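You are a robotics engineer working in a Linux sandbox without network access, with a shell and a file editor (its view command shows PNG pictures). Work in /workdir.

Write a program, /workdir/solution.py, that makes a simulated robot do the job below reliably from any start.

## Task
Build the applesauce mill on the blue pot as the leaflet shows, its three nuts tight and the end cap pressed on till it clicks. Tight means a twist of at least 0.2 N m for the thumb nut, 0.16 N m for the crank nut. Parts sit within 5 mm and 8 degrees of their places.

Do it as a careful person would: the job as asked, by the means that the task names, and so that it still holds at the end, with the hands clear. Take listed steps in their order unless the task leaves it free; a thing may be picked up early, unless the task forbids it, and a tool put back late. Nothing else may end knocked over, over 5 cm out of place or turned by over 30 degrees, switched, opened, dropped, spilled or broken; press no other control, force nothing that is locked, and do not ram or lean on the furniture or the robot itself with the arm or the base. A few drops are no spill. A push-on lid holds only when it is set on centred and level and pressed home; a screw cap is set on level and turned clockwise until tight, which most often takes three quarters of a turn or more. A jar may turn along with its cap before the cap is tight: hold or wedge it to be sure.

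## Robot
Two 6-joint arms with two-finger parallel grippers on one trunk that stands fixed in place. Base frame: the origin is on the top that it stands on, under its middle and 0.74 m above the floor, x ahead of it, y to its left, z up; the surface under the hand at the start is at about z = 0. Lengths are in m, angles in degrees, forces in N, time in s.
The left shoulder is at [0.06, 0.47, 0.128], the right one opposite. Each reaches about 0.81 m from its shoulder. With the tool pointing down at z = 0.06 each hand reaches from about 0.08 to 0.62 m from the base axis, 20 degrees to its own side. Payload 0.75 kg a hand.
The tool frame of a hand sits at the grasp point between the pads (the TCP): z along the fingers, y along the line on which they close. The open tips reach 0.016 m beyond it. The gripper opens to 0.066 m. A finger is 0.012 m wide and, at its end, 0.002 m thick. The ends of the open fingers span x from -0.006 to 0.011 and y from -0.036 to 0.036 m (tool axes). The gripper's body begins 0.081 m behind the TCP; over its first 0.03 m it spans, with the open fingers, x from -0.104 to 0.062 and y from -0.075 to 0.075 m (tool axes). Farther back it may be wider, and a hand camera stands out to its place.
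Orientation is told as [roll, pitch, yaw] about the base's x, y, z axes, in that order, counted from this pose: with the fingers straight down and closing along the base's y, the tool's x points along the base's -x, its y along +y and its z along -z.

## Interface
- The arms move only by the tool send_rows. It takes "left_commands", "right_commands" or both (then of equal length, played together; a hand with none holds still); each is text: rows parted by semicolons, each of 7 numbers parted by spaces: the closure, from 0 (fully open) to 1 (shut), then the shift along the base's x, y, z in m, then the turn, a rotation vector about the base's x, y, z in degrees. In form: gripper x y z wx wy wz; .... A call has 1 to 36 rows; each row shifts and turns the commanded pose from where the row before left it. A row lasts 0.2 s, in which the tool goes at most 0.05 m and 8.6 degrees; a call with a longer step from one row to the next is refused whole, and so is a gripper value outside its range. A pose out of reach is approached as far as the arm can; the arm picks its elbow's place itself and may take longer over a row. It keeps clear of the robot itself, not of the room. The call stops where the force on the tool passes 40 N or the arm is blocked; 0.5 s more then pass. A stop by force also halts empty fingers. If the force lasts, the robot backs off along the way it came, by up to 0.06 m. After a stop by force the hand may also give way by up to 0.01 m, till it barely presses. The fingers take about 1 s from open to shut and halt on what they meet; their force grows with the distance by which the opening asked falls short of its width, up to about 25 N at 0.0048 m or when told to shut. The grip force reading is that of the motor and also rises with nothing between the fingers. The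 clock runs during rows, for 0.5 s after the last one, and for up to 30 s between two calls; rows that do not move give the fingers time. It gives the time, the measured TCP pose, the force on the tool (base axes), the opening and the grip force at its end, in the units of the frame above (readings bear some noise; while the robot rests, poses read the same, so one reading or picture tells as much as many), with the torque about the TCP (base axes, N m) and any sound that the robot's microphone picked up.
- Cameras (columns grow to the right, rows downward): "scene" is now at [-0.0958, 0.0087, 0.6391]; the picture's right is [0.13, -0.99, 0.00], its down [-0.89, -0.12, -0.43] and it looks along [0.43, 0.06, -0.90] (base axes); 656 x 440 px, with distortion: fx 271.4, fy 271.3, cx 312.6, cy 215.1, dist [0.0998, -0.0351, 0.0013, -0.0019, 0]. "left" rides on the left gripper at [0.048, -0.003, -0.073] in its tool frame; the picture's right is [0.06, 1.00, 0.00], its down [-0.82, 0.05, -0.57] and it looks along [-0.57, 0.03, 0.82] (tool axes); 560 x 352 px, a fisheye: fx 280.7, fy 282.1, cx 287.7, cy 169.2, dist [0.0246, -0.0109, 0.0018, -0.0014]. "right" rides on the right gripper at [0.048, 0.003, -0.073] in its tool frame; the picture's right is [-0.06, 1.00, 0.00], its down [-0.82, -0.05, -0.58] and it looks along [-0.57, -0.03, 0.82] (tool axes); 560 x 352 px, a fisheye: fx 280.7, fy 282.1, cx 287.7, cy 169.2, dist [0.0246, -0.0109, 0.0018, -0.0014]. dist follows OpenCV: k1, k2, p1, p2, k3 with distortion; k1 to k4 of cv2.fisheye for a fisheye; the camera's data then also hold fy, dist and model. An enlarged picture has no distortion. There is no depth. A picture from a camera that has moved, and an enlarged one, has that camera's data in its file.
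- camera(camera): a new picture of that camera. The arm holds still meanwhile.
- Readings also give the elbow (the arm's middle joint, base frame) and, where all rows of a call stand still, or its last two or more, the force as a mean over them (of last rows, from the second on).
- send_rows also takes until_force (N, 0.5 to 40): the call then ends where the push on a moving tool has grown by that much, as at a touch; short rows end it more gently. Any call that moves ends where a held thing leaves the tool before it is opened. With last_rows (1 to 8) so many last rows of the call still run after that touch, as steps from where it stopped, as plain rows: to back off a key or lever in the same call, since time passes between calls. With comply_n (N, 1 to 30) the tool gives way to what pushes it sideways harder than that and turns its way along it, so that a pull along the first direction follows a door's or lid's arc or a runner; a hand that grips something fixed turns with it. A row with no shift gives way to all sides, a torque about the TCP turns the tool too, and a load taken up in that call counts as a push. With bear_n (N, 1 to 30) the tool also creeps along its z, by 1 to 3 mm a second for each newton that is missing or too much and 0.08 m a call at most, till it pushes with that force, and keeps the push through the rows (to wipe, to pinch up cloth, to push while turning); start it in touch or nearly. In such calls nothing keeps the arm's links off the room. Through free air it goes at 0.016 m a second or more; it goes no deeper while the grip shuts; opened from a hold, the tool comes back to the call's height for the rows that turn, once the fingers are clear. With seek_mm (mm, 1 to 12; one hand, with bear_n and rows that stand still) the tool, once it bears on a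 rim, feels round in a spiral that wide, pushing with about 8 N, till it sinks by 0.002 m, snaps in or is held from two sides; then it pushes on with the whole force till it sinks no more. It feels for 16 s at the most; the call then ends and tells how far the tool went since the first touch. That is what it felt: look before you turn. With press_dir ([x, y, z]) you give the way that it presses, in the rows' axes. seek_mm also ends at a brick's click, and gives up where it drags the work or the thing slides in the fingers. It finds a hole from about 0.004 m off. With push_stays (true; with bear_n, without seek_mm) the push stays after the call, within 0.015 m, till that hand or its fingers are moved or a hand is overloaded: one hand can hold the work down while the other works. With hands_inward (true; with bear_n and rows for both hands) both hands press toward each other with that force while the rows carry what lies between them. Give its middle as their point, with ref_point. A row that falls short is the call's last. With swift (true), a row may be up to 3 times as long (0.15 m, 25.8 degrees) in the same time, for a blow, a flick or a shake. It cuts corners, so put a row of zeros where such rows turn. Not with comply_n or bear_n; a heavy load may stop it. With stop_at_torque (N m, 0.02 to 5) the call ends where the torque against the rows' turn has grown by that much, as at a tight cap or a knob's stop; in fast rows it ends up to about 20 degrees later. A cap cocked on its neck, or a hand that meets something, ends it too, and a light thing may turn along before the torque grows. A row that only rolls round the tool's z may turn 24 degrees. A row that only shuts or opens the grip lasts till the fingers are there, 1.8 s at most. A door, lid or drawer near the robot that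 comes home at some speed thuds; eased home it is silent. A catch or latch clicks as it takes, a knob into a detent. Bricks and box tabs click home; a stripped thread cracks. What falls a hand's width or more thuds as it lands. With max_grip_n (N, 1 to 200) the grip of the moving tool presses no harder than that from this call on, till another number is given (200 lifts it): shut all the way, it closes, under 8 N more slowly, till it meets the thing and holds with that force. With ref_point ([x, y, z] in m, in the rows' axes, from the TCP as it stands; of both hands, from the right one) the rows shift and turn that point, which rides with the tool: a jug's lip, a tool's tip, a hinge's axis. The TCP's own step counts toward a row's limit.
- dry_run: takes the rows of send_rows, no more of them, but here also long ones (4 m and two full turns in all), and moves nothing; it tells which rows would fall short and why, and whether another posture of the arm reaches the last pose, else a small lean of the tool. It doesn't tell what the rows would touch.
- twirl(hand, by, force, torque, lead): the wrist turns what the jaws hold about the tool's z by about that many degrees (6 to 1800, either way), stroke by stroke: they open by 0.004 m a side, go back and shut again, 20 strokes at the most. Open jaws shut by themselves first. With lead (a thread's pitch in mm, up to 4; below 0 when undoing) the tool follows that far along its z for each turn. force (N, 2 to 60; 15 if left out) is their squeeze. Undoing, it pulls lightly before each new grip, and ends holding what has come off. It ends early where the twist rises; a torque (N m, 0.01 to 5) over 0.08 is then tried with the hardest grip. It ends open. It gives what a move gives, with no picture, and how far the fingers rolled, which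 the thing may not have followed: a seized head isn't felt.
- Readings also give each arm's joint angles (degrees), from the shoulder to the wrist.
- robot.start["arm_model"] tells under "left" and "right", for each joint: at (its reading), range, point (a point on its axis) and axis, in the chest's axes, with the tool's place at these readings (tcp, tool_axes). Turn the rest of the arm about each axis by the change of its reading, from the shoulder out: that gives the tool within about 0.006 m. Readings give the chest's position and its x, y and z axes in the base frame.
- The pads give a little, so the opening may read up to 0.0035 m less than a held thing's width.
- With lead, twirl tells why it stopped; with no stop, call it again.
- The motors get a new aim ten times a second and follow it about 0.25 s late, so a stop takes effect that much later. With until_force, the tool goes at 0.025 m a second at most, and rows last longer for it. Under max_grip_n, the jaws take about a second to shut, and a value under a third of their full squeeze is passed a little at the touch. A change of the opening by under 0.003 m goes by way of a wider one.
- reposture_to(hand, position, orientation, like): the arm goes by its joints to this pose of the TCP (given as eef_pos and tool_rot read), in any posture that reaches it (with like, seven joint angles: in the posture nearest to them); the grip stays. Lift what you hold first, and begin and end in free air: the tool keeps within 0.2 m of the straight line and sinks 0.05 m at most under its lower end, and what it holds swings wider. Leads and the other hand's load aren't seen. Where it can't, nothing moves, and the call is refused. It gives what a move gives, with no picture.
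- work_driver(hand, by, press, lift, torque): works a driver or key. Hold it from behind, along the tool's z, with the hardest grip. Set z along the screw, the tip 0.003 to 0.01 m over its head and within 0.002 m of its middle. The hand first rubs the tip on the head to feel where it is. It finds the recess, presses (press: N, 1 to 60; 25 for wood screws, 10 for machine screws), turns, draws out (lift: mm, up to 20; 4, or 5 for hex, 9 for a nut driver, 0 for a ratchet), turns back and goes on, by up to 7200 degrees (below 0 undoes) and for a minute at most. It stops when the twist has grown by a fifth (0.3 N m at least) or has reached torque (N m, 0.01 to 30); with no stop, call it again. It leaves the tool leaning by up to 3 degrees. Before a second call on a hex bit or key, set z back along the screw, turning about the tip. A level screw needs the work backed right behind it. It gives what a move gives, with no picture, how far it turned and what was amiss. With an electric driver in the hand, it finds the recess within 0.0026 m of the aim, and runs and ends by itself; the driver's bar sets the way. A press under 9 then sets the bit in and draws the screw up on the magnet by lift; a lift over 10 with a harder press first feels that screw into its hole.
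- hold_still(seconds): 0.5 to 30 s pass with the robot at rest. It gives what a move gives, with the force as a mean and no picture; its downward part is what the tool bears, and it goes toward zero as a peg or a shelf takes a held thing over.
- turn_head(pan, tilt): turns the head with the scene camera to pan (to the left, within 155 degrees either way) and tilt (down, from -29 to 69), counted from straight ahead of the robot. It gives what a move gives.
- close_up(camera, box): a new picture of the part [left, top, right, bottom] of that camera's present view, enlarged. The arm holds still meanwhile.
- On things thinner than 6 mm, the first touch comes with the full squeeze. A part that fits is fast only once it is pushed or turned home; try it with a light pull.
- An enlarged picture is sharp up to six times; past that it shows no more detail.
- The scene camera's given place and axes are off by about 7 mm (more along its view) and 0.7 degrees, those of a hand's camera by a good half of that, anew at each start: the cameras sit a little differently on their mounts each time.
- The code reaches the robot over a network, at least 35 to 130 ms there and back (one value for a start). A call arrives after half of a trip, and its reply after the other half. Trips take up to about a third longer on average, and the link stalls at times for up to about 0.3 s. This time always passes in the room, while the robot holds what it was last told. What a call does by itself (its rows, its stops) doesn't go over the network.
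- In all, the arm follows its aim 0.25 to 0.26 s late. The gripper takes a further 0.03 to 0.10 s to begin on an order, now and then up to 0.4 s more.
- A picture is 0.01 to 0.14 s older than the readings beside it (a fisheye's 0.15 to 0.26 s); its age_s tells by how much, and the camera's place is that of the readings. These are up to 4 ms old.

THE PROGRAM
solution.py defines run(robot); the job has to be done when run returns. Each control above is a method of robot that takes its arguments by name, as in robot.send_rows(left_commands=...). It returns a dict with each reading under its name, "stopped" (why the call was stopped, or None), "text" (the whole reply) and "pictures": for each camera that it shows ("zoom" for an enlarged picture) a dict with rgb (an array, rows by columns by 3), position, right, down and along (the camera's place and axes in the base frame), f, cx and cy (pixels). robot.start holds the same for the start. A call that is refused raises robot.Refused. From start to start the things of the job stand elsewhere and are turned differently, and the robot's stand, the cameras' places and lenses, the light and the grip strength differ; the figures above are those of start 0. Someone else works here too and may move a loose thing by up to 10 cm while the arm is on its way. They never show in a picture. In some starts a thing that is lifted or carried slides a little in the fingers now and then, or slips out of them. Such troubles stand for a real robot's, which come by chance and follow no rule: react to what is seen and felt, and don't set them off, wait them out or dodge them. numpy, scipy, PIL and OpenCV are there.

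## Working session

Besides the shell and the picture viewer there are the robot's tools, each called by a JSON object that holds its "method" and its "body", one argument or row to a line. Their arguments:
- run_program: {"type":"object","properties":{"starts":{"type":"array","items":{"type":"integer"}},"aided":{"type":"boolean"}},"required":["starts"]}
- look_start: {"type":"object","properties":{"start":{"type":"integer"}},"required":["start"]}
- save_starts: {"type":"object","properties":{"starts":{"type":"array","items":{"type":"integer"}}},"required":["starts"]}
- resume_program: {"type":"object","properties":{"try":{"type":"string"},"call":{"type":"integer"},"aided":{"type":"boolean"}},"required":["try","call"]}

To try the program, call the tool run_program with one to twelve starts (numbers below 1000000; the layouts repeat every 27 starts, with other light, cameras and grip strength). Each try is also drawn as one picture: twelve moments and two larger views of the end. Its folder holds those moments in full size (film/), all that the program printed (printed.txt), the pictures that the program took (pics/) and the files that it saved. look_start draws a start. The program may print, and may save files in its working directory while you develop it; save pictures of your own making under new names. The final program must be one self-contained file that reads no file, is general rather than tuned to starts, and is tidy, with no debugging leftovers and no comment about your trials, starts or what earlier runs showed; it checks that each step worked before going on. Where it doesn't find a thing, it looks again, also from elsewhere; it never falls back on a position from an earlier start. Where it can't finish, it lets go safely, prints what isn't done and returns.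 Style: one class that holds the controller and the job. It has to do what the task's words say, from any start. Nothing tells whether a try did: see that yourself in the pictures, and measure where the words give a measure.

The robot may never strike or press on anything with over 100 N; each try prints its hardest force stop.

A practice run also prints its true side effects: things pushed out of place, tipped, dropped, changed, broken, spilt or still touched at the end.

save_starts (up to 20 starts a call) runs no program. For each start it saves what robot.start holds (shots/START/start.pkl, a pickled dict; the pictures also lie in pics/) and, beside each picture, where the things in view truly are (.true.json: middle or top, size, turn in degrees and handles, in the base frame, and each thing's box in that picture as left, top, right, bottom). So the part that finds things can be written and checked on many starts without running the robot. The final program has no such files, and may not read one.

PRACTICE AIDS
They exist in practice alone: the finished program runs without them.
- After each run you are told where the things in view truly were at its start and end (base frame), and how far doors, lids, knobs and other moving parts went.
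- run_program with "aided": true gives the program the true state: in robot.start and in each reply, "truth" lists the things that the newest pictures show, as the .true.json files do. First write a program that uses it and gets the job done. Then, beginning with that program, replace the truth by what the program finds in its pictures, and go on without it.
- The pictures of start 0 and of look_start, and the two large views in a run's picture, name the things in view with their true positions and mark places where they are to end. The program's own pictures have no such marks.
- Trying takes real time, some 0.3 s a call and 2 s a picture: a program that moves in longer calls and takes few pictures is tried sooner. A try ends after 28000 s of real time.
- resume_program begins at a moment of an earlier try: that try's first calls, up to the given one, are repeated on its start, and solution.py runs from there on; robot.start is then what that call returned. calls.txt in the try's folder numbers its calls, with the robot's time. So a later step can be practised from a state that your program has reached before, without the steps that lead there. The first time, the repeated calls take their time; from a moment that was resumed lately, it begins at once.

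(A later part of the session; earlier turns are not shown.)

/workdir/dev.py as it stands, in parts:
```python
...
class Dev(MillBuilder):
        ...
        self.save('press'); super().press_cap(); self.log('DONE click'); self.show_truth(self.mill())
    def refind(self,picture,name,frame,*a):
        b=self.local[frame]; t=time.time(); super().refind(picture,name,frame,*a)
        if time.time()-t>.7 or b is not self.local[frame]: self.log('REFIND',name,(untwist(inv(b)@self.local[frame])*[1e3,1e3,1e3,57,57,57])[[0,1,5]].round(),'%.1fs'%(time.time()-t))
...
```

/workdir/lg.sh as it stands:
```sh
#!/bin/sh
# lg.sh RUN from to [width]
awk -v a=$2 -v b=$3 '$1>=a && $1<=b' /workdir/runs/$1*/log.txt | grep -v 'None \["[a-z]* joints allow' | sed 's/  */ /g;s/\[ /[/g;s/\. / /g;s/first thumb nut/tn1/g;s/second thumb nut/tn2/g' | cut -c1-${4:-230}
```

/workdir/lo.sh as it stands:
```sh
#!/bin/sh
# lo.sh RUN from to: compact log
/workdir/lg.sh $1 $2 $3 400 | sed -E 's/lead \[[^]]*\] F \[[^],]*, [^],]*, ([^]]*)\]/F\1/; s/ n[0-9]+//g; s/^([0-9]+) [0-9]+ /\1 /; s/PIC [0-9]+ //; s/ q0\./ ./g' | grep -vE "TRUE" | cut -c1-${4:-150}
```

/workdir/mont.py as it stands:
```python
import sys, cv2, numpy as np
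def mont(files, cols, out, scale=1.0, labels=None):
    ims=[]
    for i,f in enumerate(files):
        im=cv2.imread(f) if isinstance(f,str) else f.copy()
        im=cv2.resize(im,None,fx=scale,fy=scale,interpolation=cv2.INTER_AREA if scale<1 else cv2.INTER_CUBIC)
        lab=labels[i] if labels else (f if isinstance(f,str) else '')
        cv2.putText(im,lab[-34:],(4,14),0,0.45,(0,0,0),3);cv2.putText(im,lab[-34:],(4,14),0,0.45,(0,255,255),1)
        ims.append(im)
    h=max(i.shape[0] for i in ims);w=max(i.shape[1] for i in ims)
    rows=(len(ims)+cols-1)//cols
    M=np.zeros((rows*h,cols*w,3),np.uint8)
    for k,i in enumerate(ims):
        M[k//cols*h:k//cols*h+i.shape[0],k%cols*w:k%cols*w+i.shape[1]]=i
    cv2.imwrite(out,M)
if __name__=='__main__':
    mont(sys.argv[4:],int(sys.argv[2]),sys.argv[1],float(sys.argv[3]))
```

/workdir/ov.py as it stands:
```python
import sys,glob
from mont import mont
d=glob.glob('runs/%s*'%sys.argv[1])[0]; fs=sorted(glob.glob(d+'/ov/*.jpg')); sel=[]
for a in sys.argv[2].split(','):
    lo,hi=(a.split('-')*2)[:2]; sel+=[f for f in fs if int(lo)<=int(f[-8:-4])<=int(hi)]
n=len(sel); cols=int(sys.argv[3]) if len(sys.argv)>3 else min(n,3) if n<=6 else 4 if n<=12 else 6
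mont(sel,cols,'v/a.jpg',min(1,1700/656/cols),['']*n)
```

```bash
cd /workdir && sed -i 's/def refind(self,picture,name,frame,\*a):/def refind(self,picture,name,frame,*a,**k):/; s/super().refind(picture,name,frame,\*a)/super().refind(picture,name,frame,*a,**k)/' dev.py; for d in runs/031*; do grep SAVE $d/log.txt | tail -1; done;  ./lo.sh 031_start168 94 170 260| grep -vE "mv l 1 "; python3 ov.py 031_start168 97-160 5
```

```text
368 530 SAVE mishap 368 wall 627
404 587 SAVE mishap 404 wall 695
439 604 SAVE mishap 439 wall 721
371 541 SAVE mishap 371 wall 652
381 547 SAVE mishap 381 wall 656
378 552 SAVE mishap 378 wall 633
402 582 SAVE mishap 402 wall 663
515 661 SAVE mishap 515 wall 757
95 PICK sieve left tilt 0
96 mv l 8 err [0.3 -0.4 0.3] F2.5 op 0.0661
97 left sieve .75 s1.3
98 mv l 4 err [0.1 0.5 1.1] F6.5 op 0.034
99 left sieve .75 s0.9
101 mv l 2 err [-0.3 0.4 -1.1] F5.3 op 0.034
103 mv l 4 err [-1.4 -1.5 -3 ] F-10.4 op 0.0191
104 left sieve .78 s0.5
104 HELD sieve [-1.15 0.01 0.47 0.03 -0.37 -0.05] 0.0191
104 SAVE held sieve wall 176
105 mv l 23 err [0.3 -0.8 2 ] F3.1 op 0.0189 off [0.7 -0.5 42 -0.2 -0 -0.2]
106 left bowl .64 s0.6; sieve! .26 s0.3
106 off [0.91 -0.43 42.15 -0.12 -0.01 -0.24]
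107 mv l 2 err [-0.4 -0.1 -0.2] F4.2 op 0.0189 off [-0.2 -0.3 25.8 -0 -0.1 -0.2]
108 scene bowl .73 s0.9; collar .80 s2.8; pot .63 s3.0; sieve! .23 s3.5
108 off [-0.2 -0.27 25.83 -0.02 -0.08 -0.31]
109 left bowl .87 s0.9; sieve! .18 s0.9
109 off [-0.35 -0.27 25.34 -0.16 0.07 -0.34]
109 MISHAP RuntimeError('the sieve is not where it should be')
109 SAVE mishap 109 wall 188
112 mv l 5 err [0.2 0.3 -2.2] F-8.1 op 0.0189
113 mv l 19 err [-1.8 -0.8 3.6] F5.3 op 0.0189
114 left sieve! .12 s0.9
115 mv l 5 err [-0 -1.1 -0.3] F6.0 op 0.0189
116 mv l 2 err [0.1 -0.9 4.2] F18.7 op 0.0189
118 mv l 5 err [-1 2 -6.7] F-6.9 op 0.0338
119 mv l 26 err [0.7 -1 1.7] F4.6 op 0.0338
123 scene 
124 scene collar .93 s2.1; pot .69 s0.4; bowl .78 s1.6
124 SAVE before sieve wall 214
125 scene 
126 CLAIM sieve [0.23 0.05] True .80 c0.00
126 scene sieve .80 s1.8
126 PICK sieve left tilt 0
127 mv l 28 err [0.3 0.7 1.4] F4.7 op 0.0659
128 left sieve .82 s3.0
129 mv l 4 err [1.2 0.3 0.2] F3.4 op 0.0338
130 left sieve .78 s1.6
132 mv l 2 err [-1.3 -0.1 -0.4] F3.8 op 0.0338
137 mv l 4 err [-0.3 0.6 -4.8] F-6.8 op 0.02
138 left sieve .77 s3.9
138 HELD sieve [-0.03 0.07 2.97 -0.31 -0.3 -0.01] 0.02
138 SAVE held sieve wall 233
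139 TEXT send_rows stopped in row 1 (left hand): the held thing left the tool; the commanded pose is now the measured one ['stopped in row 1 (left hand): the held thing left the tool; the commanded pose is now the measured one']
139 MISHAP RuntimeError('the left arm was stopped: stopped in row 1 (left hand): the held thing left the tool; the commanded pose is now the measured one')
139 SAVE mishap 139 wall 235
143 mv l 28 err [-0.5 1.3 0.8] F4.2 op 0.0121
147 scene 
148 scene collar .94 s2.0; pot .71 s0.4; bowl .78 s1.6
148 SAVE before sieve wall 245
149 scene 
150 CLAIM sieve [0.23 0.06] True .82 c0.00
150 scene sieve .82 s1.5
150 PICK sieve left tilt 0
151 mv l 25 err [-0.7 -0.1 -0 ] F4.8 op 0.0661
152 left sieve .85 s2.3
153 mv l 4 err [0.3 -1 1.4] F5.3 op 0.034
154 left sieve .82 s1.1
156 mv l 2 err [0.1 -0.5 0.2] F4.8 op 0.034
159 mv l 4 err [0.1 1.7 -5 ] F-6.5 op 0.0191
160 left sieve .72 s0.7
160 HELD sieve [0.25 0.03 -2 0.15 -0.05 -0.1 ] 0.0191
160 SAVE held sieve wall 262
161 mv l 20 err [0.8 -0 3.4] F4.6 op 0.0191 off [0.7 0.4 43.4 -0 -0.1 -0 ]
162 left bowl .63 s1.1; sieve .66 s0.8
162 off [0.68 0.25 43.79 -0.1 0.09 0.09]
163 mv l 2 err [-0.1 0.3 0.2] F3.9 op 0.0191 off [-0.2 0.2 26.2 -0 -0.1 0.1]
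164 scene bowl .74 s0.8; collar .79 s1.8; pot .63 s0.4; sieve .67 s1.1
164 off [-0.38 0.08 25.9 -0.08 -0.13 0.09]
165 left bowl .85 s0.6; sieve .71 s0.7
165 off [-0.63 -0.01 25.93 -0.1 0.2 0.05]
165 LINE sieve 10
169 mv l 2 err [-0.4 0.6 -1.4] F3.4 op 0.0191 off [-0.7 0.3 7.7 0.2 0.1 -0.2]
170 mv l 2 err [-0.8 -0.3 1 ] F13.6 op 0.0191 off [-0.5 -0.7 1.7 -0.2 0.2 -0.2]
```

View /workdir/v/a.jpg

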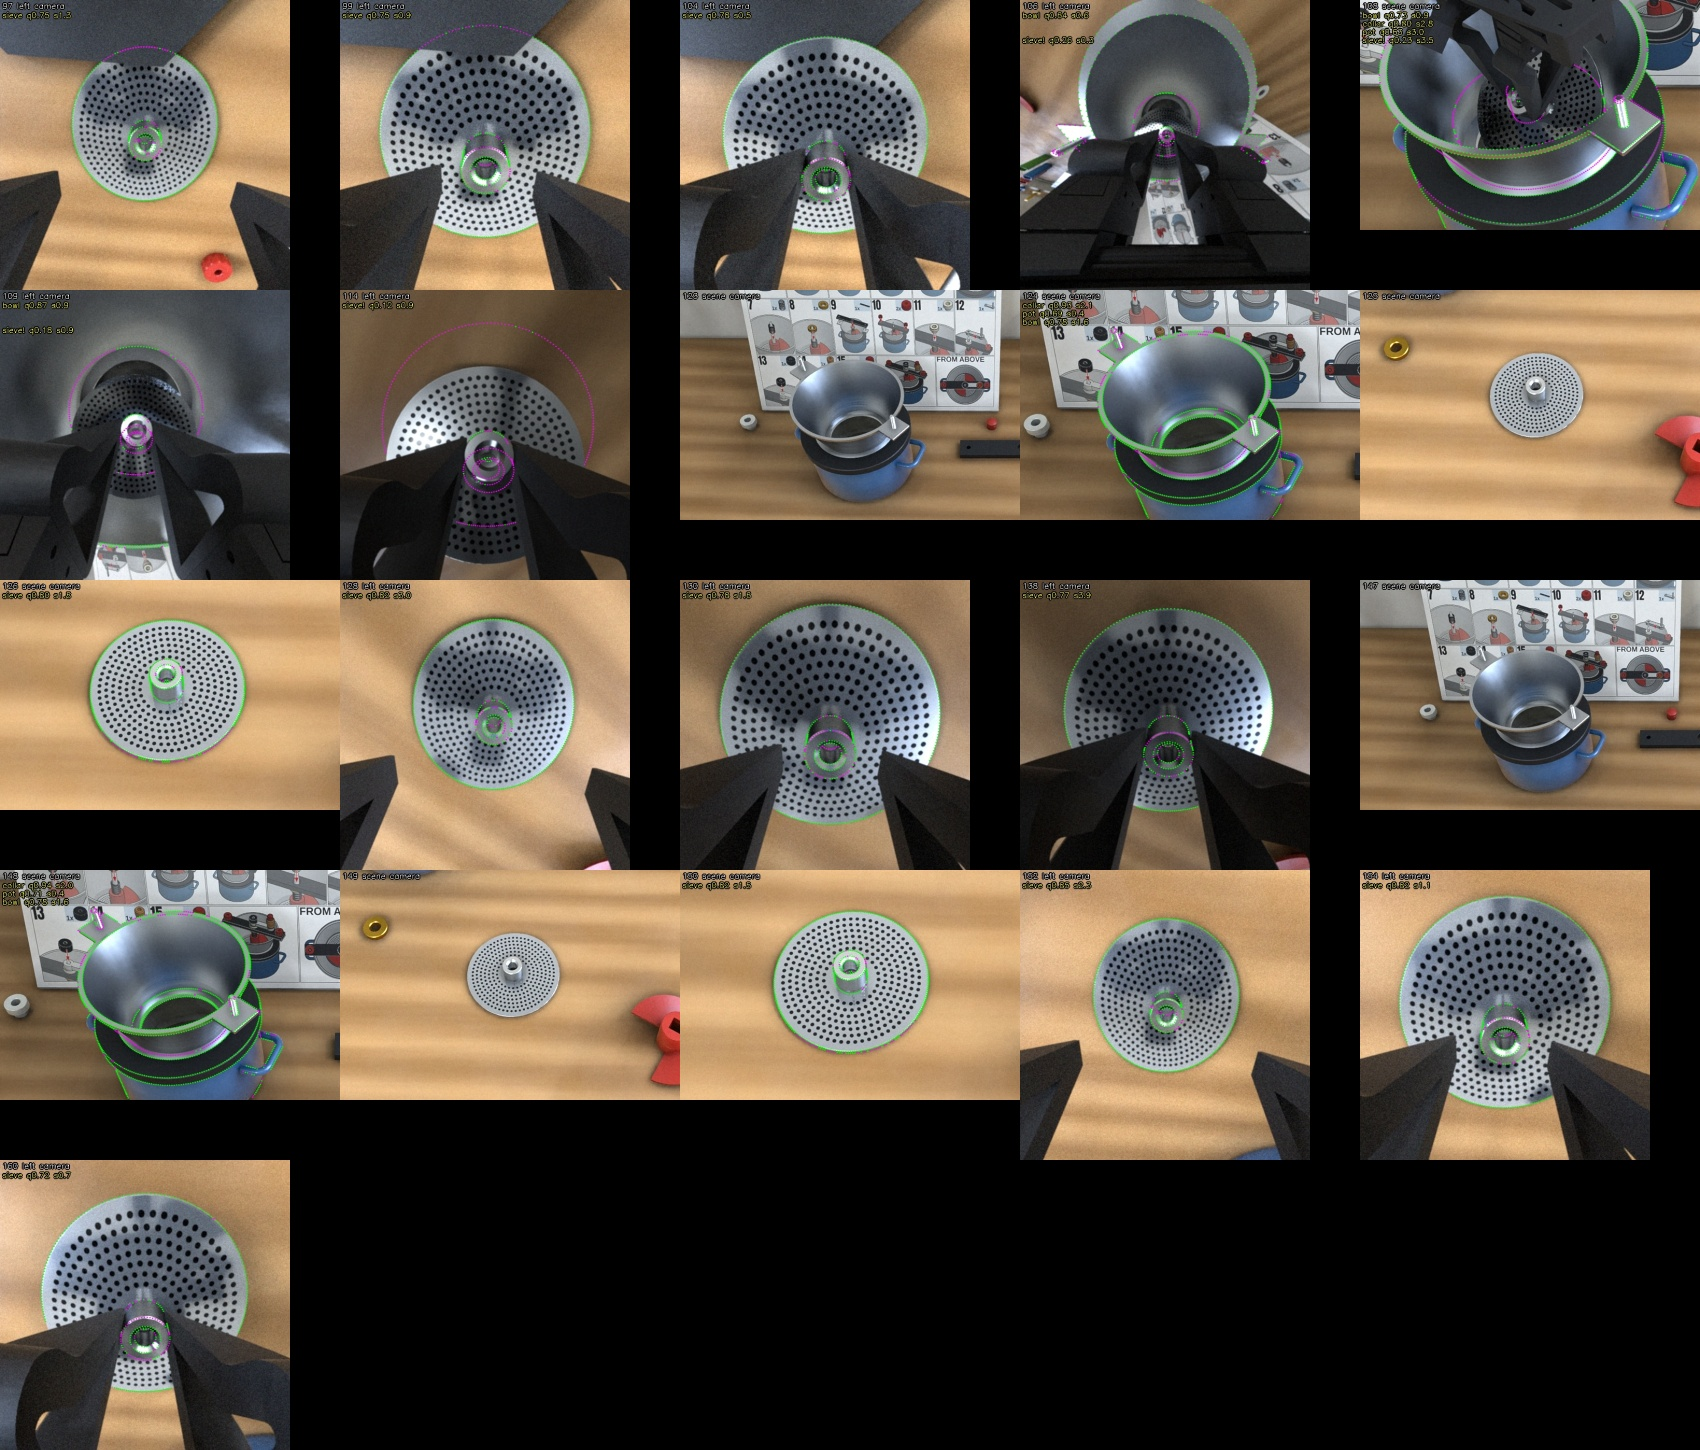

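```bash
cd /workdir; grep -h "CLAIM washer" runs/031_start176/log.txt;  grep -h "CLAIM bush" runs/031_start157/log.txt; ./lo.sh 031_start157 146 172 | grep -v "mv l 1"; python3 ov.py 031_start176 $(grep -h "CLAIM washer" runs/031_start176/log.txt | cut -d' ' -f1 | head -9| tr '\n' ',')403,404 5
```

```text
29 16 CLAIM washer [ 0.56 -0.33] False q0.40 c0.15
77 106 CLAIM washer [0.08 0.35] False q0.44 c0.16
329 477 CLAIM washer [0.09 0.37] True q0.58 c0.00
417 511 CLAIM washer [0.06 0.3 ] True q0.87 c0.00
30 11 CLAIM bush [0.27 0.54] True q0.87 c0.00
146 mv l 2 err [0.3 -0.3 0.7] F2.0 op 0.0022 off [0.2 -0.2 34.4 0.2 -0.2 -0 ]
147 scene collar .75 s1.2; pot .48 s0.9; bowl! .28 s2.9
147 off [0.23 -0.21 34.35 0.21 -0.2 0.02]
148 left collar! .85 s7.5; bowl .78 s0.2
148 off [0.84 0.39 34.38 0.24 -0.26 0.33]
148 LINE bowl 18
154 mv l 2 err [1 -0.4 3.2] F12.9 op 0.0022 off [0.4 -2.1 19.3 -0.7 0.3 0.4]
155 mv l 2 err [1.4 -0.4 6.1] F14.3 op 0.0022 off [0.9 -2.8 19 -1 0 0.3]
156 left collar! .85 s6.4; bowl* .79 s0.5
156 off [-0.14 -1.5 19.84 -0.42 1.17 -0.19]
157 mv l 2 err [-1.3 -0.1 -4.1] F-8.8 op 0.0022 off [-1.6 0.6 23.5 0.2 1.3 -0.6]
157 LINE bowl 19.8
162 mv l 2 err [0.1 -0 3 ] F1.9 op 0.0022 off [0.3 -0.2 21.9 -0.3 -0.2 -0.2]
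163 mv l 2 err [0.8 0.9 3.7] F6.2 op 0.0022 off [1.4 -0.9 18.9 -0.5 -0 0.3]
164 mv l 2 err [1.9 -0.1 8.4] F16.2 op 0.0022 off [1.6 -3.2 19.1 -1.1 0.1 0.5]
165 left collar .88 s5.5; pot! .69 s6.6; bowl .78 s3.6
165 off [8.23 2.17 16.03 0.64 0.7 -0.09]
166 mv l 2 err [0.6 -0.1 -2.3] F-8.2 op 0.0022 off [8.4 2.1 21.7 0.9 0.8 -0.3]
166 LINE bowl 16.0
167 mv l 2 err [1.4 0.9 0.2] F-1.5 op 0.0022 off [1.3 -0.3 26.5 0.1 0.2 0 ]
170 mv l 2 err [0.3 0.4 1.1] F2.0 op 0.0022 off [0.8 -0.6 18.5 -0.6 -0.2 0 ]
171 mv l 2 err [0.4 -0.4 1.3] F1.7 op 0.0022 off [0.4 -1.4 12.8 -0.6 -0.2 0.2]
172 mv l 2 err [0.3 -0.7 0.9] F2.0 op 0.0022 off [-0.2 -1.2 4.9 -0.6 -0.2 -0.2]
```

View /workdir/v/a.jpg

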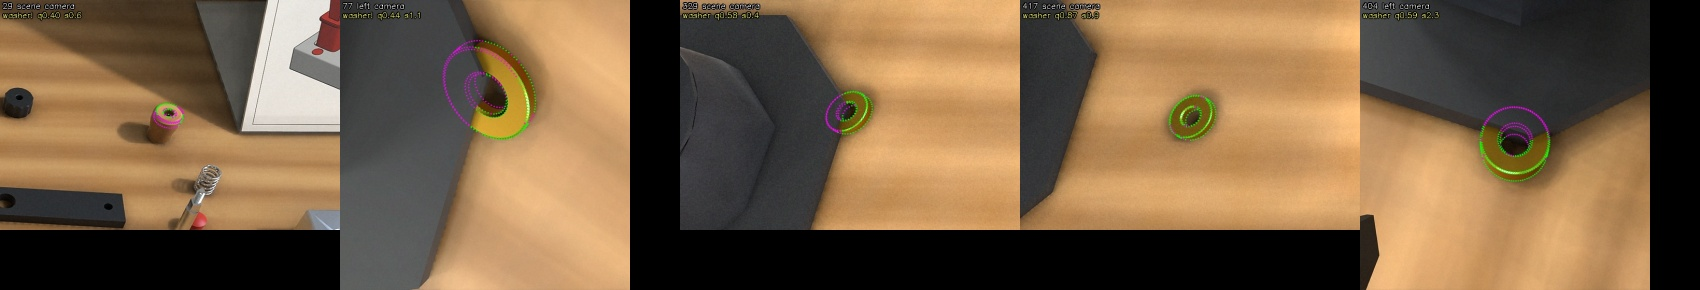

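```bash
cd /workdir && wc -l src/*.py && cat build.sh full.py
```

```text
  278 src/00_head.py
  119 src/10_filter.py
  299 src/20_vision.py
   84 src/30_motion.py
  178 src/40_plan.py
  213 src/50_search.py
  537 src/60_job.py
 1708 total
#!/bin/sh
cd /workdir && cat src/*.py > mill.py && python3 -c "import mill"
import sys; sys.path.insert(0,'/workdir')
from dev import *
def run(robot):
    Dev(robot).build()
```

```bash
cd /workdir && cat src/00_head.py src/10_filter.py
```

```text
"""Builds the applesauce mill on the blue pot, step by step as its leaflet shows.

Every part has a small solid model. The models' outlines are fitted to the edges in the pictures, and one Kalman filter
joins these fits into the poses of the parts, of the cameras and of the hands, whose joint errors it learns on the way.
Models are given in mm, everything else in m; angles are in degrees unless a name says otherwise.
"""
import itertools
from collections import namedtuple

import cv2
import numpy as np
from numpy.linalg import inv, norm
from scipy.spatial import ConvexHull, KDTree
from scipy.spatial.transform import Rotation

MM = 0.001

# base: the part that it goes on; seat: its place there; entry: the height over the seat where it may first touch;
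# period: the turn after which it looks the same, 0 if round; pads: the heights to grip it at; width: its width there.
Part = namedtuple('Part', 'base seat entry period pads width')
Mishap = RuntimeError


def pose(turn=(0, 0, 0), at=(0, 0, 0)):
    """A rigid transform from a rotation vector and a position."""
    result = np.eye(4)
    result[:3, :3] = cv2.Rodrigues(np.radians(np.asarray(turn, float)))[0]
    result[:3, 3] = at
    return result


def shift(x=0.0, y=0.0, z=0.0):
    return pose(at=(x, y, z))


def spin(angle):
    return pose((0, 0, angle))


def twist(x):
    """The transform for a small step of three lengths and three angles in radians."""
    return pose(np.degrees(x[3:]), x[:3])


def untwist(T):
    return np.r_[T[:3, 3], Rotation.from_matrix(T[:3, :3]).as_rotvec()]


def step_between(a, b):
    """The shift and the turn, both in the base's axes, that lead from pose a to pose b."""
    return np.r_[b[:3, 3] - a[:3, 3], Rotation.from_matrix(b[:3, :3] @ a[:3, :3].T).as_rotvec(degrees=True)]


def stepped(T, step):
    result = pose(step[3:]) @ T
    result[:3, 3] = T[:3, 3] + step[:3]
    return result


def adjoint(T):
    R = T[:3, :3]
    return np.block([[R, np.cross(np.eye(3), T[:3, 3]) @ R], [np.zeros((3, 3)), R]])


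def moved(T, points):
    return np.asarray(points) @ T[:3, :3].T + T[:3, 3]


def unit(v):
    return v / (norm(v, axis=-1, keepdims=True) + 1e-12)


def bearing(v):
    return np.degrees(np.arctan2(v[1], v[0]))


def lean(T):
    return np.degrees(np.arccos(np.clip(T[2, 2], -1, 1)))


def wrapped(angle, period=360):
    return (angle + period / 2) % period - period / 2


def spread(mm, degrees):
    """The covariance of a pose from its standard deviations, each one number or three."""
    return np.diag(np.r_[np.ones(3) * mm * MM, np.radians(np.ones(3) * degrees)] ** 2)


def lathe(*profile, x=0):
    """A turned solid from its (radius, height) corners, listed anticlockwise."""
    return 'lathe', np.array(profile, float) * MM, np.array([x * MM, 0, 0])


def wire(points):
    """Edges without a body."""
    return 'wire', np.array(points, float) * MM, None


def hull(points):
    """A convex body without edges."""
    points = np.array(points, float) * MM
    return 'hull', points, np.unique(ConvexHull(points).equations.round(7), axis=0)


def block(x0, x1, y, z0, z1):
    return hull(list(itertools.product((x0, x1), (-y, y), (z0, z1))))


def ring(radius, z, x=0):
    a = np.linspace(0, 2 * np.pi, 33)
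    return wire(np.c_[x + radius * np.cos(a), radius * np.sin(a), z + 0 * a])


def bore(radius, depth, x=0):
    """The edges of a hole through a plate."""
    upper = ring(radius, depth, x)
    return [upper, ('wire', upper[1], (x * MM, radius * MM, depth * MM))]


def oblong(x0, x1, y, z):
    return wire([(x0, -y, z), (x1, -y, z), (x1, y, z), (x0, y, z), (x0, -y, z)])


def box(x0, x1, y, z0, z1):
    posts = [wire([(x, side, z0), (x, side, z1)]) for x in (x0, x1) for side in (-y, y)]
    return [block(x0, x1, y, z0, z1), oblong(x0, x1, y, z0), oblong(x0, x1, y, z1), *posts]


def pot_handle(s):
    legs = [wire([(s * 78, y, 64), (s * 93, y, 64)]) for y in (-26.9, -19.1, 19.1, 26.9)]
    bow = [wire([(s * x, -16, 64), (s * x, 16, 64)]) for x in (96.2, 104)]
    return [*legs, *bow, block(s * 78, s * 104, 26, 60, 64)]


def bowl_lug(s):
    stud = lathe((0, 80), (2.8, 80), (2.8, 100), (2.2, 101), (0, 101), x=s * 90)
    edge = wire([(s * 78, -16, 80), (s * 104, -16, 80), (s * 104, 16, 80), (s * 78, 16, 80)])
    return [block(s * 77, s * 104, 16, 76.5, 80), block(s * 77, s * 81, 16, 79, 80.6), edge, stud]


def paddle_blade(s):
    a = np.radians(np.r_[0, np.linspace(0, 90, 13), 90])
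    r = np.r_[14.3, [45.2] * 13, 14.3]
    edge = np.c_[s * r * np.cos(a), s * r * np.sin(a), 2.9 + 16.8 * a / a[-1]]
    slices = [np.vstack([edge[i:i + 4], edge[[i, i + 3]] * (0.3, 0.3, 1)]) for i in (1, 4, 7, 10)]
    return [wire(edge), *[hull(np.vstack([p - (0, 0, 0.8), p - (0, 0, 2.5)])) for p in slices]]


def board():
    return [wire([(0, 210, 2), (153, 210, 265), (153, -210, 265), (0, -210, 2), (0, 210, 2)]),
            hull([(x, y, z) for x, z in ((1, 0), (154, 265), (193, 0)) for y in (-209, 209)])]


def arm_base():
    return [lathe((0, 0), (92, 0), (92, 5), (76, 6), (72, 75), (48, 76), (48, 150), (0, 150))]


def finger(s, opening):
    def placed(points):
        return [(x, s * (opening / MM / 2 + y), z) for x, y, z in points]

    edge = [(16.6, 20, -25), (8.6, 1.6, 16), (8.6, -0.1, 16), (-1.4, -0.1, 16), (-20, 5.1, -35)]
    tip = edge + [(-1.4, 1.6, 16), (-17, 20, -25), (18.5, 5.1, -35)]
    root = [(x, y, z) for x in (-21, 20) for y, z in ((5, -35), (21, -25), (33, -38), (33, -81), (8, -81))]
    return [wire(placed(edge)), hull(placed(tip)), hull(placed(root))]


class MillBuilder:
    """The controller and the job."""

    SHAPES = {
        'pot': [lathe((0, 0), (74, 0), (77, 3.2), (77, 79.7), (73.5, 79.7), (0, 5)),
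                *pot_handle(1), *pot_handle(-1)],
        'collar': [lathe((53.7, 0), (71, 0), (71, 6.3), (82.1, 6.3), (82.1, 17.8), (53.7, 17.8))],
        'bowl': [lathe((41.1, 0), (53.4, 0), (53.4, 18), (60, 18), (60, 20.2), (54.8, 20.2), (78, 77), (79.3, 77),
                       (79.3, 80), (75, 80), (49.3, 13), (49.3, 4), (41.1, 4)), *bowl_lug(1), *bowl_lug(-1)],
        'sieve': [lathe((0, 0), (47.5, 0), (47.5, 2.4), (9.9, 2.4), (9.9, 21.7), (6.1, 21.7), (4.4, 19.6), (4.4, 4),
                        (0, 4))],
        'holder': box(-28, 28, 28, 0, 20),
        'finished mill': [lathe((0, 0), (100, 0), (100, 175), (0, 200))],
        'left base': arm_base(),
        'right base': arm_base(),
        'mast': [lathe((0, 0), (55, 0), (55, 45), (42, 45), (42, 95), (0, 95)),
                 hull([(x - 0.25 * z, y, 95 + z) for x in (-18, 18) for y in (-18, 18) for z in (0, 480)])],
        'leaflet': board(),
        'other leaflet': board(),
        'spindle': [lathe((0, 0), (2.5, 0), (4, 1.5), (4, 15), (0, 15)), *box(-5.5, 5.5, 5.5, 15, 35.8),
                    lathe((0, 36), (5, 36), (5, 89.3), (0, 89.3)), *box(-3.4, 3.4, 3.4, 89.3, 96.3),
                    lathe((0, 97.3), (2.8, 97.3), (2.8, 107.8), (1.9, 109), (0, 109))],
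        'paddle': [lathe((0, 0), (14.3, 0), (14.3, 39.9), (0, 39.9)), oblong(-6, 6, 6, 40.01), *paddle_blade(1),
                   *paddle_blade(-1)],
        'spring': [lathe((6.9, 1), (8.55, 1), (8.55, 21.8), (6.9, 21.8))],
        'washer': [lathe((5.7, 0), (13, 0), (13, 6.5), (12.5, 7), (6.4, 7), (5.7, 6))],
        'bar': [*box(-104, 104, 16, 0, 10), *bore(3.6, 10, 90), *bore(3.6, 10, -90), *bore(8.3, 10)],
        'first thumb nut': [lathe((3.3, 0), (12.4, 0), (12.15, 14), (3.3, 14))],
        'second thumb nut': [lathe((3.3, 0), (12.4, 0), (12.15, 14), (3.3, 14))],
        'bush': [lathe((5.3, 0), (7.9, 0), (7.9, 9.5), (13, 9.5), (13, 17.5), (12.6, 18), (6.1, 18), (5.3, 17.2))],
        'crank': [lathe((0, 0), (11, 0), (11, 9.1), (0, 9.1)), oblong(-3.7, 3.7, 3.7, 9.11), block(8, 53, 7.7, 0, 9.2),
                  *[wire([(8, y, z), (52, y, z)]) for y in (-7.7, 7.7) for z in (0, 9.1)],
                  lathe((0, 0), (11, 0), (11, 8.8), (4, 8.8), (4, 47.9), (2, 50), (0, 50), x=60)],
        'crank nut': [lathe((3.2, 0), (13.2, 0), (13.1, 15), (3.2, 15))],
        'grip': [lathe((4.6, 0), (11.3, 0), (11.3, 8.8), (13.5, 19.8), (13.5, 28), (11, 31), (5.4, 31), (4.6, 30.3))],
        'cap': [lathe((0, 0), (9, 0), (9, 12.9), (6, 15.1), (4, 15.8), (0, 16)), ring(9.05, 8.6)],
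    }
    # The leaflet's steps, in their order.
    PARTS = {
        'collar': Part('pot', (0, 0, 73.5), 6, 0, (12,), 28.6),
        'bowl': Part('collar', (0, 0, 0), 18, 180, (55,), 3),
        'sieve': Part('bowl', (0, 0, 4), 10, 0, (11,), 19.8),
        'spindle': Part('sieve', (0, 0, 6), 16, 90, (72, 84), 10),
        'paddle': Part('spindle', (0, 0, -2), 111, 180, (30,), 28.6),
        'spring': Part('spindle', (0, 0, 38), 71, 0, (13,), 18),
        'washer': Part('spindle', (0, 0, 61), 48, 0, (5,), 26),
        'bar': Part('bowl', (0, 0, 80), 39, 180, (5.5,), 32),
        'first thumb nut': Part('bowl', (90, 0, 90), 11, 0, (7,), 24.5),
        'second thumb nut': Part('bowl', (-90, 0, 90), 11, 0, (7,), 24.5),
        'bush': Part('spindle', (0, 0, 70.5), 39, 0, (13,), 26),
        'crank': Part('spindle', (0, 0, 89), 20, 360, (5.5,), 15.6),
        'crank nut': Part('spindle', (0, 0, 98.6), 11, 0, (8,), 26.2),
        'grip': Part('crank', (60, 0, 9), 41, 0, (23,), 27),
        'cap': Part('crank', (60, 0, 41), 9, 0, (7,), 18),
    }
    TORQUES = {'first thumb nut': 0.2, 'second thumb nut': 0.2, 'crank nut': 0.16}
    # A nut starts so many mm, and as many turns, above its seat.
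    THREAD = 6
    # What is looked for, the plainest things first.
    SOUGHT = ('leaflet', 'other leaflet', 'bowl', 'pot', 'collar', 'sieve', 'bar', 'paddle', 'holder', 'first thumb nut',
              'second thumb nut', 'washer', 'bush', 'crank nut', 'grip', 'cap', 'crank', 'spring')
    # Log lightness against the picture, log red over green and log blue over green; then how much each may vary.
    COLOURS = {
        ('paddle', 'first thumb nut', 'second thumb nut', 'cap'): ((-0.3, 0.85, -0.08), (0.6, 0.25, 0.15)),
        ('washer',): ((-0.5, 0.24, -0.9), (0.7, 0.15, 0.25)),
        ('collar', 'bar', 'crank nut'): ((-0.65, -0.06, 0.08), (0.45, 0.12, 0.15)),
        ('bush', 'leaflet', 'other leaflet'): ((0.55, 0, 0), (0.35, 0.12, 0.15)),
        ('grip', 'holder'): ((0, 0.22, -0.28), (0.5, 0.18, 0.24)),
        ('pot', 'bowl', 'sieve', 'spindle', 'spring', 'crank'): ((0, 0.05, -0.05), (0.5, 0.15, 0.2)),
    }
    # The gripper's rail, its camera, its motor and the housing on its far side.
    GRIPPER = [block(-24, 22, 76, -112, -81), block(42, 64, 11, -92, -72), block(-28, 28, 28, -225, -112),
               block(-106, -24, 24, -145, -90)]
    HANDS = ('left', 'right')
    UPPER_ARM, FOREARM, WRIST = 0.30594, 0.3, 0.1997
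    JOINT_RANGE = np.array([(-165, 165), (-45, 76), (14, 160), (-150, 150), (15, 123), (-168, 168)])
    WIDEST = 0.066
    DOWN = pose((0, 180, 0))
    PAD = np.array([0.002, 0, 0.012])
    TILTS = (0, 15, 30, 45, 60, -15, -30, -40)
    TABLE = np.array([(-0.03, -0.58), (0.74, 0.62)])
    MAP, CELL, MAP_CORNER = (330, 500), 0.004, np.array([-0.4, -1.0])

    def __init__(self, robot):
        start = robot.start
        self.robot, self.random = robot, np.random.default_rng(0)
        self.parent, self.local, self.slot, self.errors, self.cov = {}, {}, {}, {}, np.zeros((0, 0))
        self.lens = {word + ' camera': picture for word, picture in start['pictures'].items()}
        self.shoulder = {h: np.add(start['chest position'], start['arm_model'][h]['point'][1]) for h in self.HANDS}
        self.read = {h: self.reading(start, h) for h in self.HANDS}
        self.aim = {h: self.posture(h, self.read[h]) for h in self.HANDS}
        self.droop = {h: np.zeros(6) for h in self.HANDS}
        self.closure = {h: 0.0 for h in self.HANDS}
        self.opening = {h: start[h + '_opening'] for h in self.HANDS}
        self.joints = {h: start[h + '_joint angles'] for h in self.HANDS}
        self.given_mount = {h: inv(self.read[h]) @ self.given_pose(start['pictures'][h]) for h in self.HANDS}
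        self.skins = {name: self.skin(shape, 0.003) for name, shape in self.SHAPES.items()}
        self.body = self.skin(self.GRIPPER, 0.012)
        self.finger = self.skin(finger(1, 0), 0.006)
        self.unknown = np.zeros(self.MAP, np.float32)
        self.origin, self.misses, self.setbacks = {}, [], 0
        self.thread, self.clicked = dict.fromkeys(self.TORQUES, self.THREAD), False
        self.add_frame('mast', None, np.eye(4), spread(0, 0))
        for hand in self.HANDS:
            self.add_frame(hand + ' base', None, shift(*self.shoulder[hand][:2]), spread(0, 0))
            self.errors[hand + ' arm'] = np.zeros(9)
            self.add_frame(hand + ' arm', None, self.read[hand], np.diag(np.radians([1.5] * 6 + [0.5] * 3) ** 2))
            self.add_frame(hand, hand + ' arm', np.eye(4), spread(0.8, 0.2))
            self.add_frame(hand + ' camera', hand, self.given_mount[hand], spread(5, 0.4))

    # ---- Kinematics. A posture is six angles: swivel, shoulder, elbow, forearm roll, wrist bend and tool roll. ----

    def links(self, hand, posture):
        """The frames at the shoulder, the elbow, the wrist and the tool."""
        swivel, shoulder, elbow, roll, bend, tool_roll = posture
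        frames = [pose((0, 0, swivel), self.shoulder[hand]) @ pose((0, shoulder, 0))]
        frames.append(frames[0] @ pose((0, elbow, 0), (0, 0, self.UPPER_ARM)))
        frames.append(frames[1] @ pose((0, 0, roll), (0, 0, self.FOREARM)) @ pose((0, bend, 0)))
        frames.append(frames[2] @ pose((0, 0, tool_roll), (0, 0, self.WRIST)))
        return frames

    def posture(self, hand, tool):
        """The elbow-up posture for a tool pose; out of reach, its elbow is straight."""
        a, b = self.UPPER_ARM, self.FOREARM
        wrist = tool[:3, 3] - self.WRIST * tool[:3, 2] - self.shoulder[hand]
        elbow = np.arccos(np.clip((wrist @ wrist - a * a - b * b) / (2 * a * b), -1, 1))
        shoulder = np.arccos(wrist[2] / norm(wrist)) - np.arctan2(b * np.sin(elbow), a + b * np.cos(elbow))
        shoulder, elbow = np.degrees([shoulder, elbow])
        rest = inv(spin(bearing(wrist)) @ pose((0, shoulder + elbow, 0))) @ tool
        return np.array([bearing(wrist), shoulder, elbow, bearing(rest[:2, 2]), lean(rest), bearing(rest[2, :2] * (-1, 1))])

    def joint_room(self, posture):
        """How far each joint is from the nearer end of its range."""
        return np.minimum(posture - self.JOINT_RANGE[:, 0], self.JOINT_RANGE[:, 1] - posture)

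    def true_tool(self, hand, read, errors):
        """The tool's pose for a read one, given six joint offsets and three sags in radians."""
        posture = self.posture(hand, read)
        sag = np.sin(np.radians(np.cumsum(posture[[1, 2, 4]]))) * errors[6:]
        return self.links(hand, posture + np.degrees(errors[:6] + [0, sag[0], sag[1], 0, sag[2], 0]))[3]

    def as_read(self, hand, tool):
        """What the robot would read with the hand truly at this pose."""
        goal, read = tool @ inv(self.local[hand]), tool
        for _ in range(4):
            read = self.links(hand, self.posture(hand, read))[3]
            read = read @ inv(self.true_tool(hand, read, self.errors[hand + ' arm'])) @ goal
        return read

    # ---- The filter: a tree of frames, each with an uncertain pose in its parent. None is the base frame. ----

    def add_frame(self, name, parent, local, covariance):
        """Adds a frame, or forgets all that was known of it."""
        if name not in self.slot:
            self.slot[name] = slice(len(self.cov), len(self.cov) + len(covariance))
            self.cov = np.pad(self.cov, (0, len(covariance)))
        slot = self.slot[name]
        self.parent[name], self.local[name] = parent, local
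        self.cov[slot, :] = self.cov[:, slot] = 0
        self.cov[slot, slot] = covariance

    def chain(self, name):
        return [name] + self.chain(self.parent[name]) if name else []

    def where(self, name, within=None):
        result = np.eye(4)
        for frame in self.chain(name):
            result = self.local[frame] @ result
        return inv(self.where(within)) @ result if within else result

    def sensitivity(self, name, within):
        """How a frame's pose within another one changes with the state, in its own axes."""
        result, here = np.zeros((6, len(self.cov))), inv(self.where(name))
        for sign, start in ((1, name), (-1, within)):
            for frame in self.chain(start):
                effect = sign * adjoint(here @ self.where(frame))
                if frame in self.errors:
                    hand, back = frame.split()[0], inv(self.local[frame])
                    nudged = [self.true_tool(hand, self.read[hand], self.errors[frame] + e) for e in 1e-5 * np.eye(9)]
                    effect = effect @ np.array([untwist(back @ T) / 1e-5 for T in nudged]).T
                result[:, self.slot[frame]] += effect
        return result

    def doubt(self, name, within):
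        J = self.sensitivity(name, within)
        return J @ self.cov @ J.T + spread(0.02, 0.02)

    def learn(self, name, within, information, pull):
        """Takes in a measurement of one frame within another, given in information form."""
        J = self.sensitivity(name, within)
        gain = self.cov @ J.T @ inv(np.eye(6) + information @ J @ self.cov @ J.T)
        change = gain @ pull
        self.cov = self.cov - gain @ information @ J @ self.cov
        self.cov = (self.cov + self.cov.T) / 2
        for frame in self.local:
            if frame in self.errors:
                hand = frame.split()[0]
                self.errors[frame] = self.errors[frame] + change[self.slot[frame]]
                self.local[frame] = self.true_tool(hand, self.read[hand], self.errors[frame])
            else:
                self.local[frame] = self.local[frame] @ twist(change[self.slot[frame]])

    def assume(self, name, within, expected, covariance):
        information = inv(covariance)
        self.learn(name, within, information, information @ untwist(inv(self.where(name, within)) @ expected))

    def loosen(self, name, covariance, pivot=np.eye(4)):
        """Allows for an unknown motion about a pivot, which is given in the frame itself."""
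        self.cov[self.slot[name], self.slot[name]] += adjoint(pivot) @ covariance @ adjoint(pivot).T

    def attach(self, name, parent):
        """From now on the frame moves with another parent."""
        change = np.eye(len(self.cov))
        change[self.slot[name]] = self.sensitivity(name, parent)
        self.local[name], self.parent[name] = self.where(name, parent), parent
        self.cov = change @ self.cov @ change.T

    def track(self, hand, read):
        """Follows a new reading. The hand's small error beyond the joint model fades as the arm moves on."""
        step = step_between(self.read[hand], read)
        kept = np.exp(-(norm(step[:3]) + 0.003 * norm(step[3:]) + 0.002) / 0.2)
        slot = self.slot[hand]
        self.cov[slot, :] *= kept
        self.cov[:, slot] *= kept
        self.cov[slot, slot] += (1 - kept ** 2) * spread(0.8, 0.2)
        self.local[hand] = twist(kept * untwist(self.local[hand]))
        self.read[hand] = read
        self.local[hand + ' arm'] = self.true_tool(hand, read, self.errors[hand + ' arm'])
```

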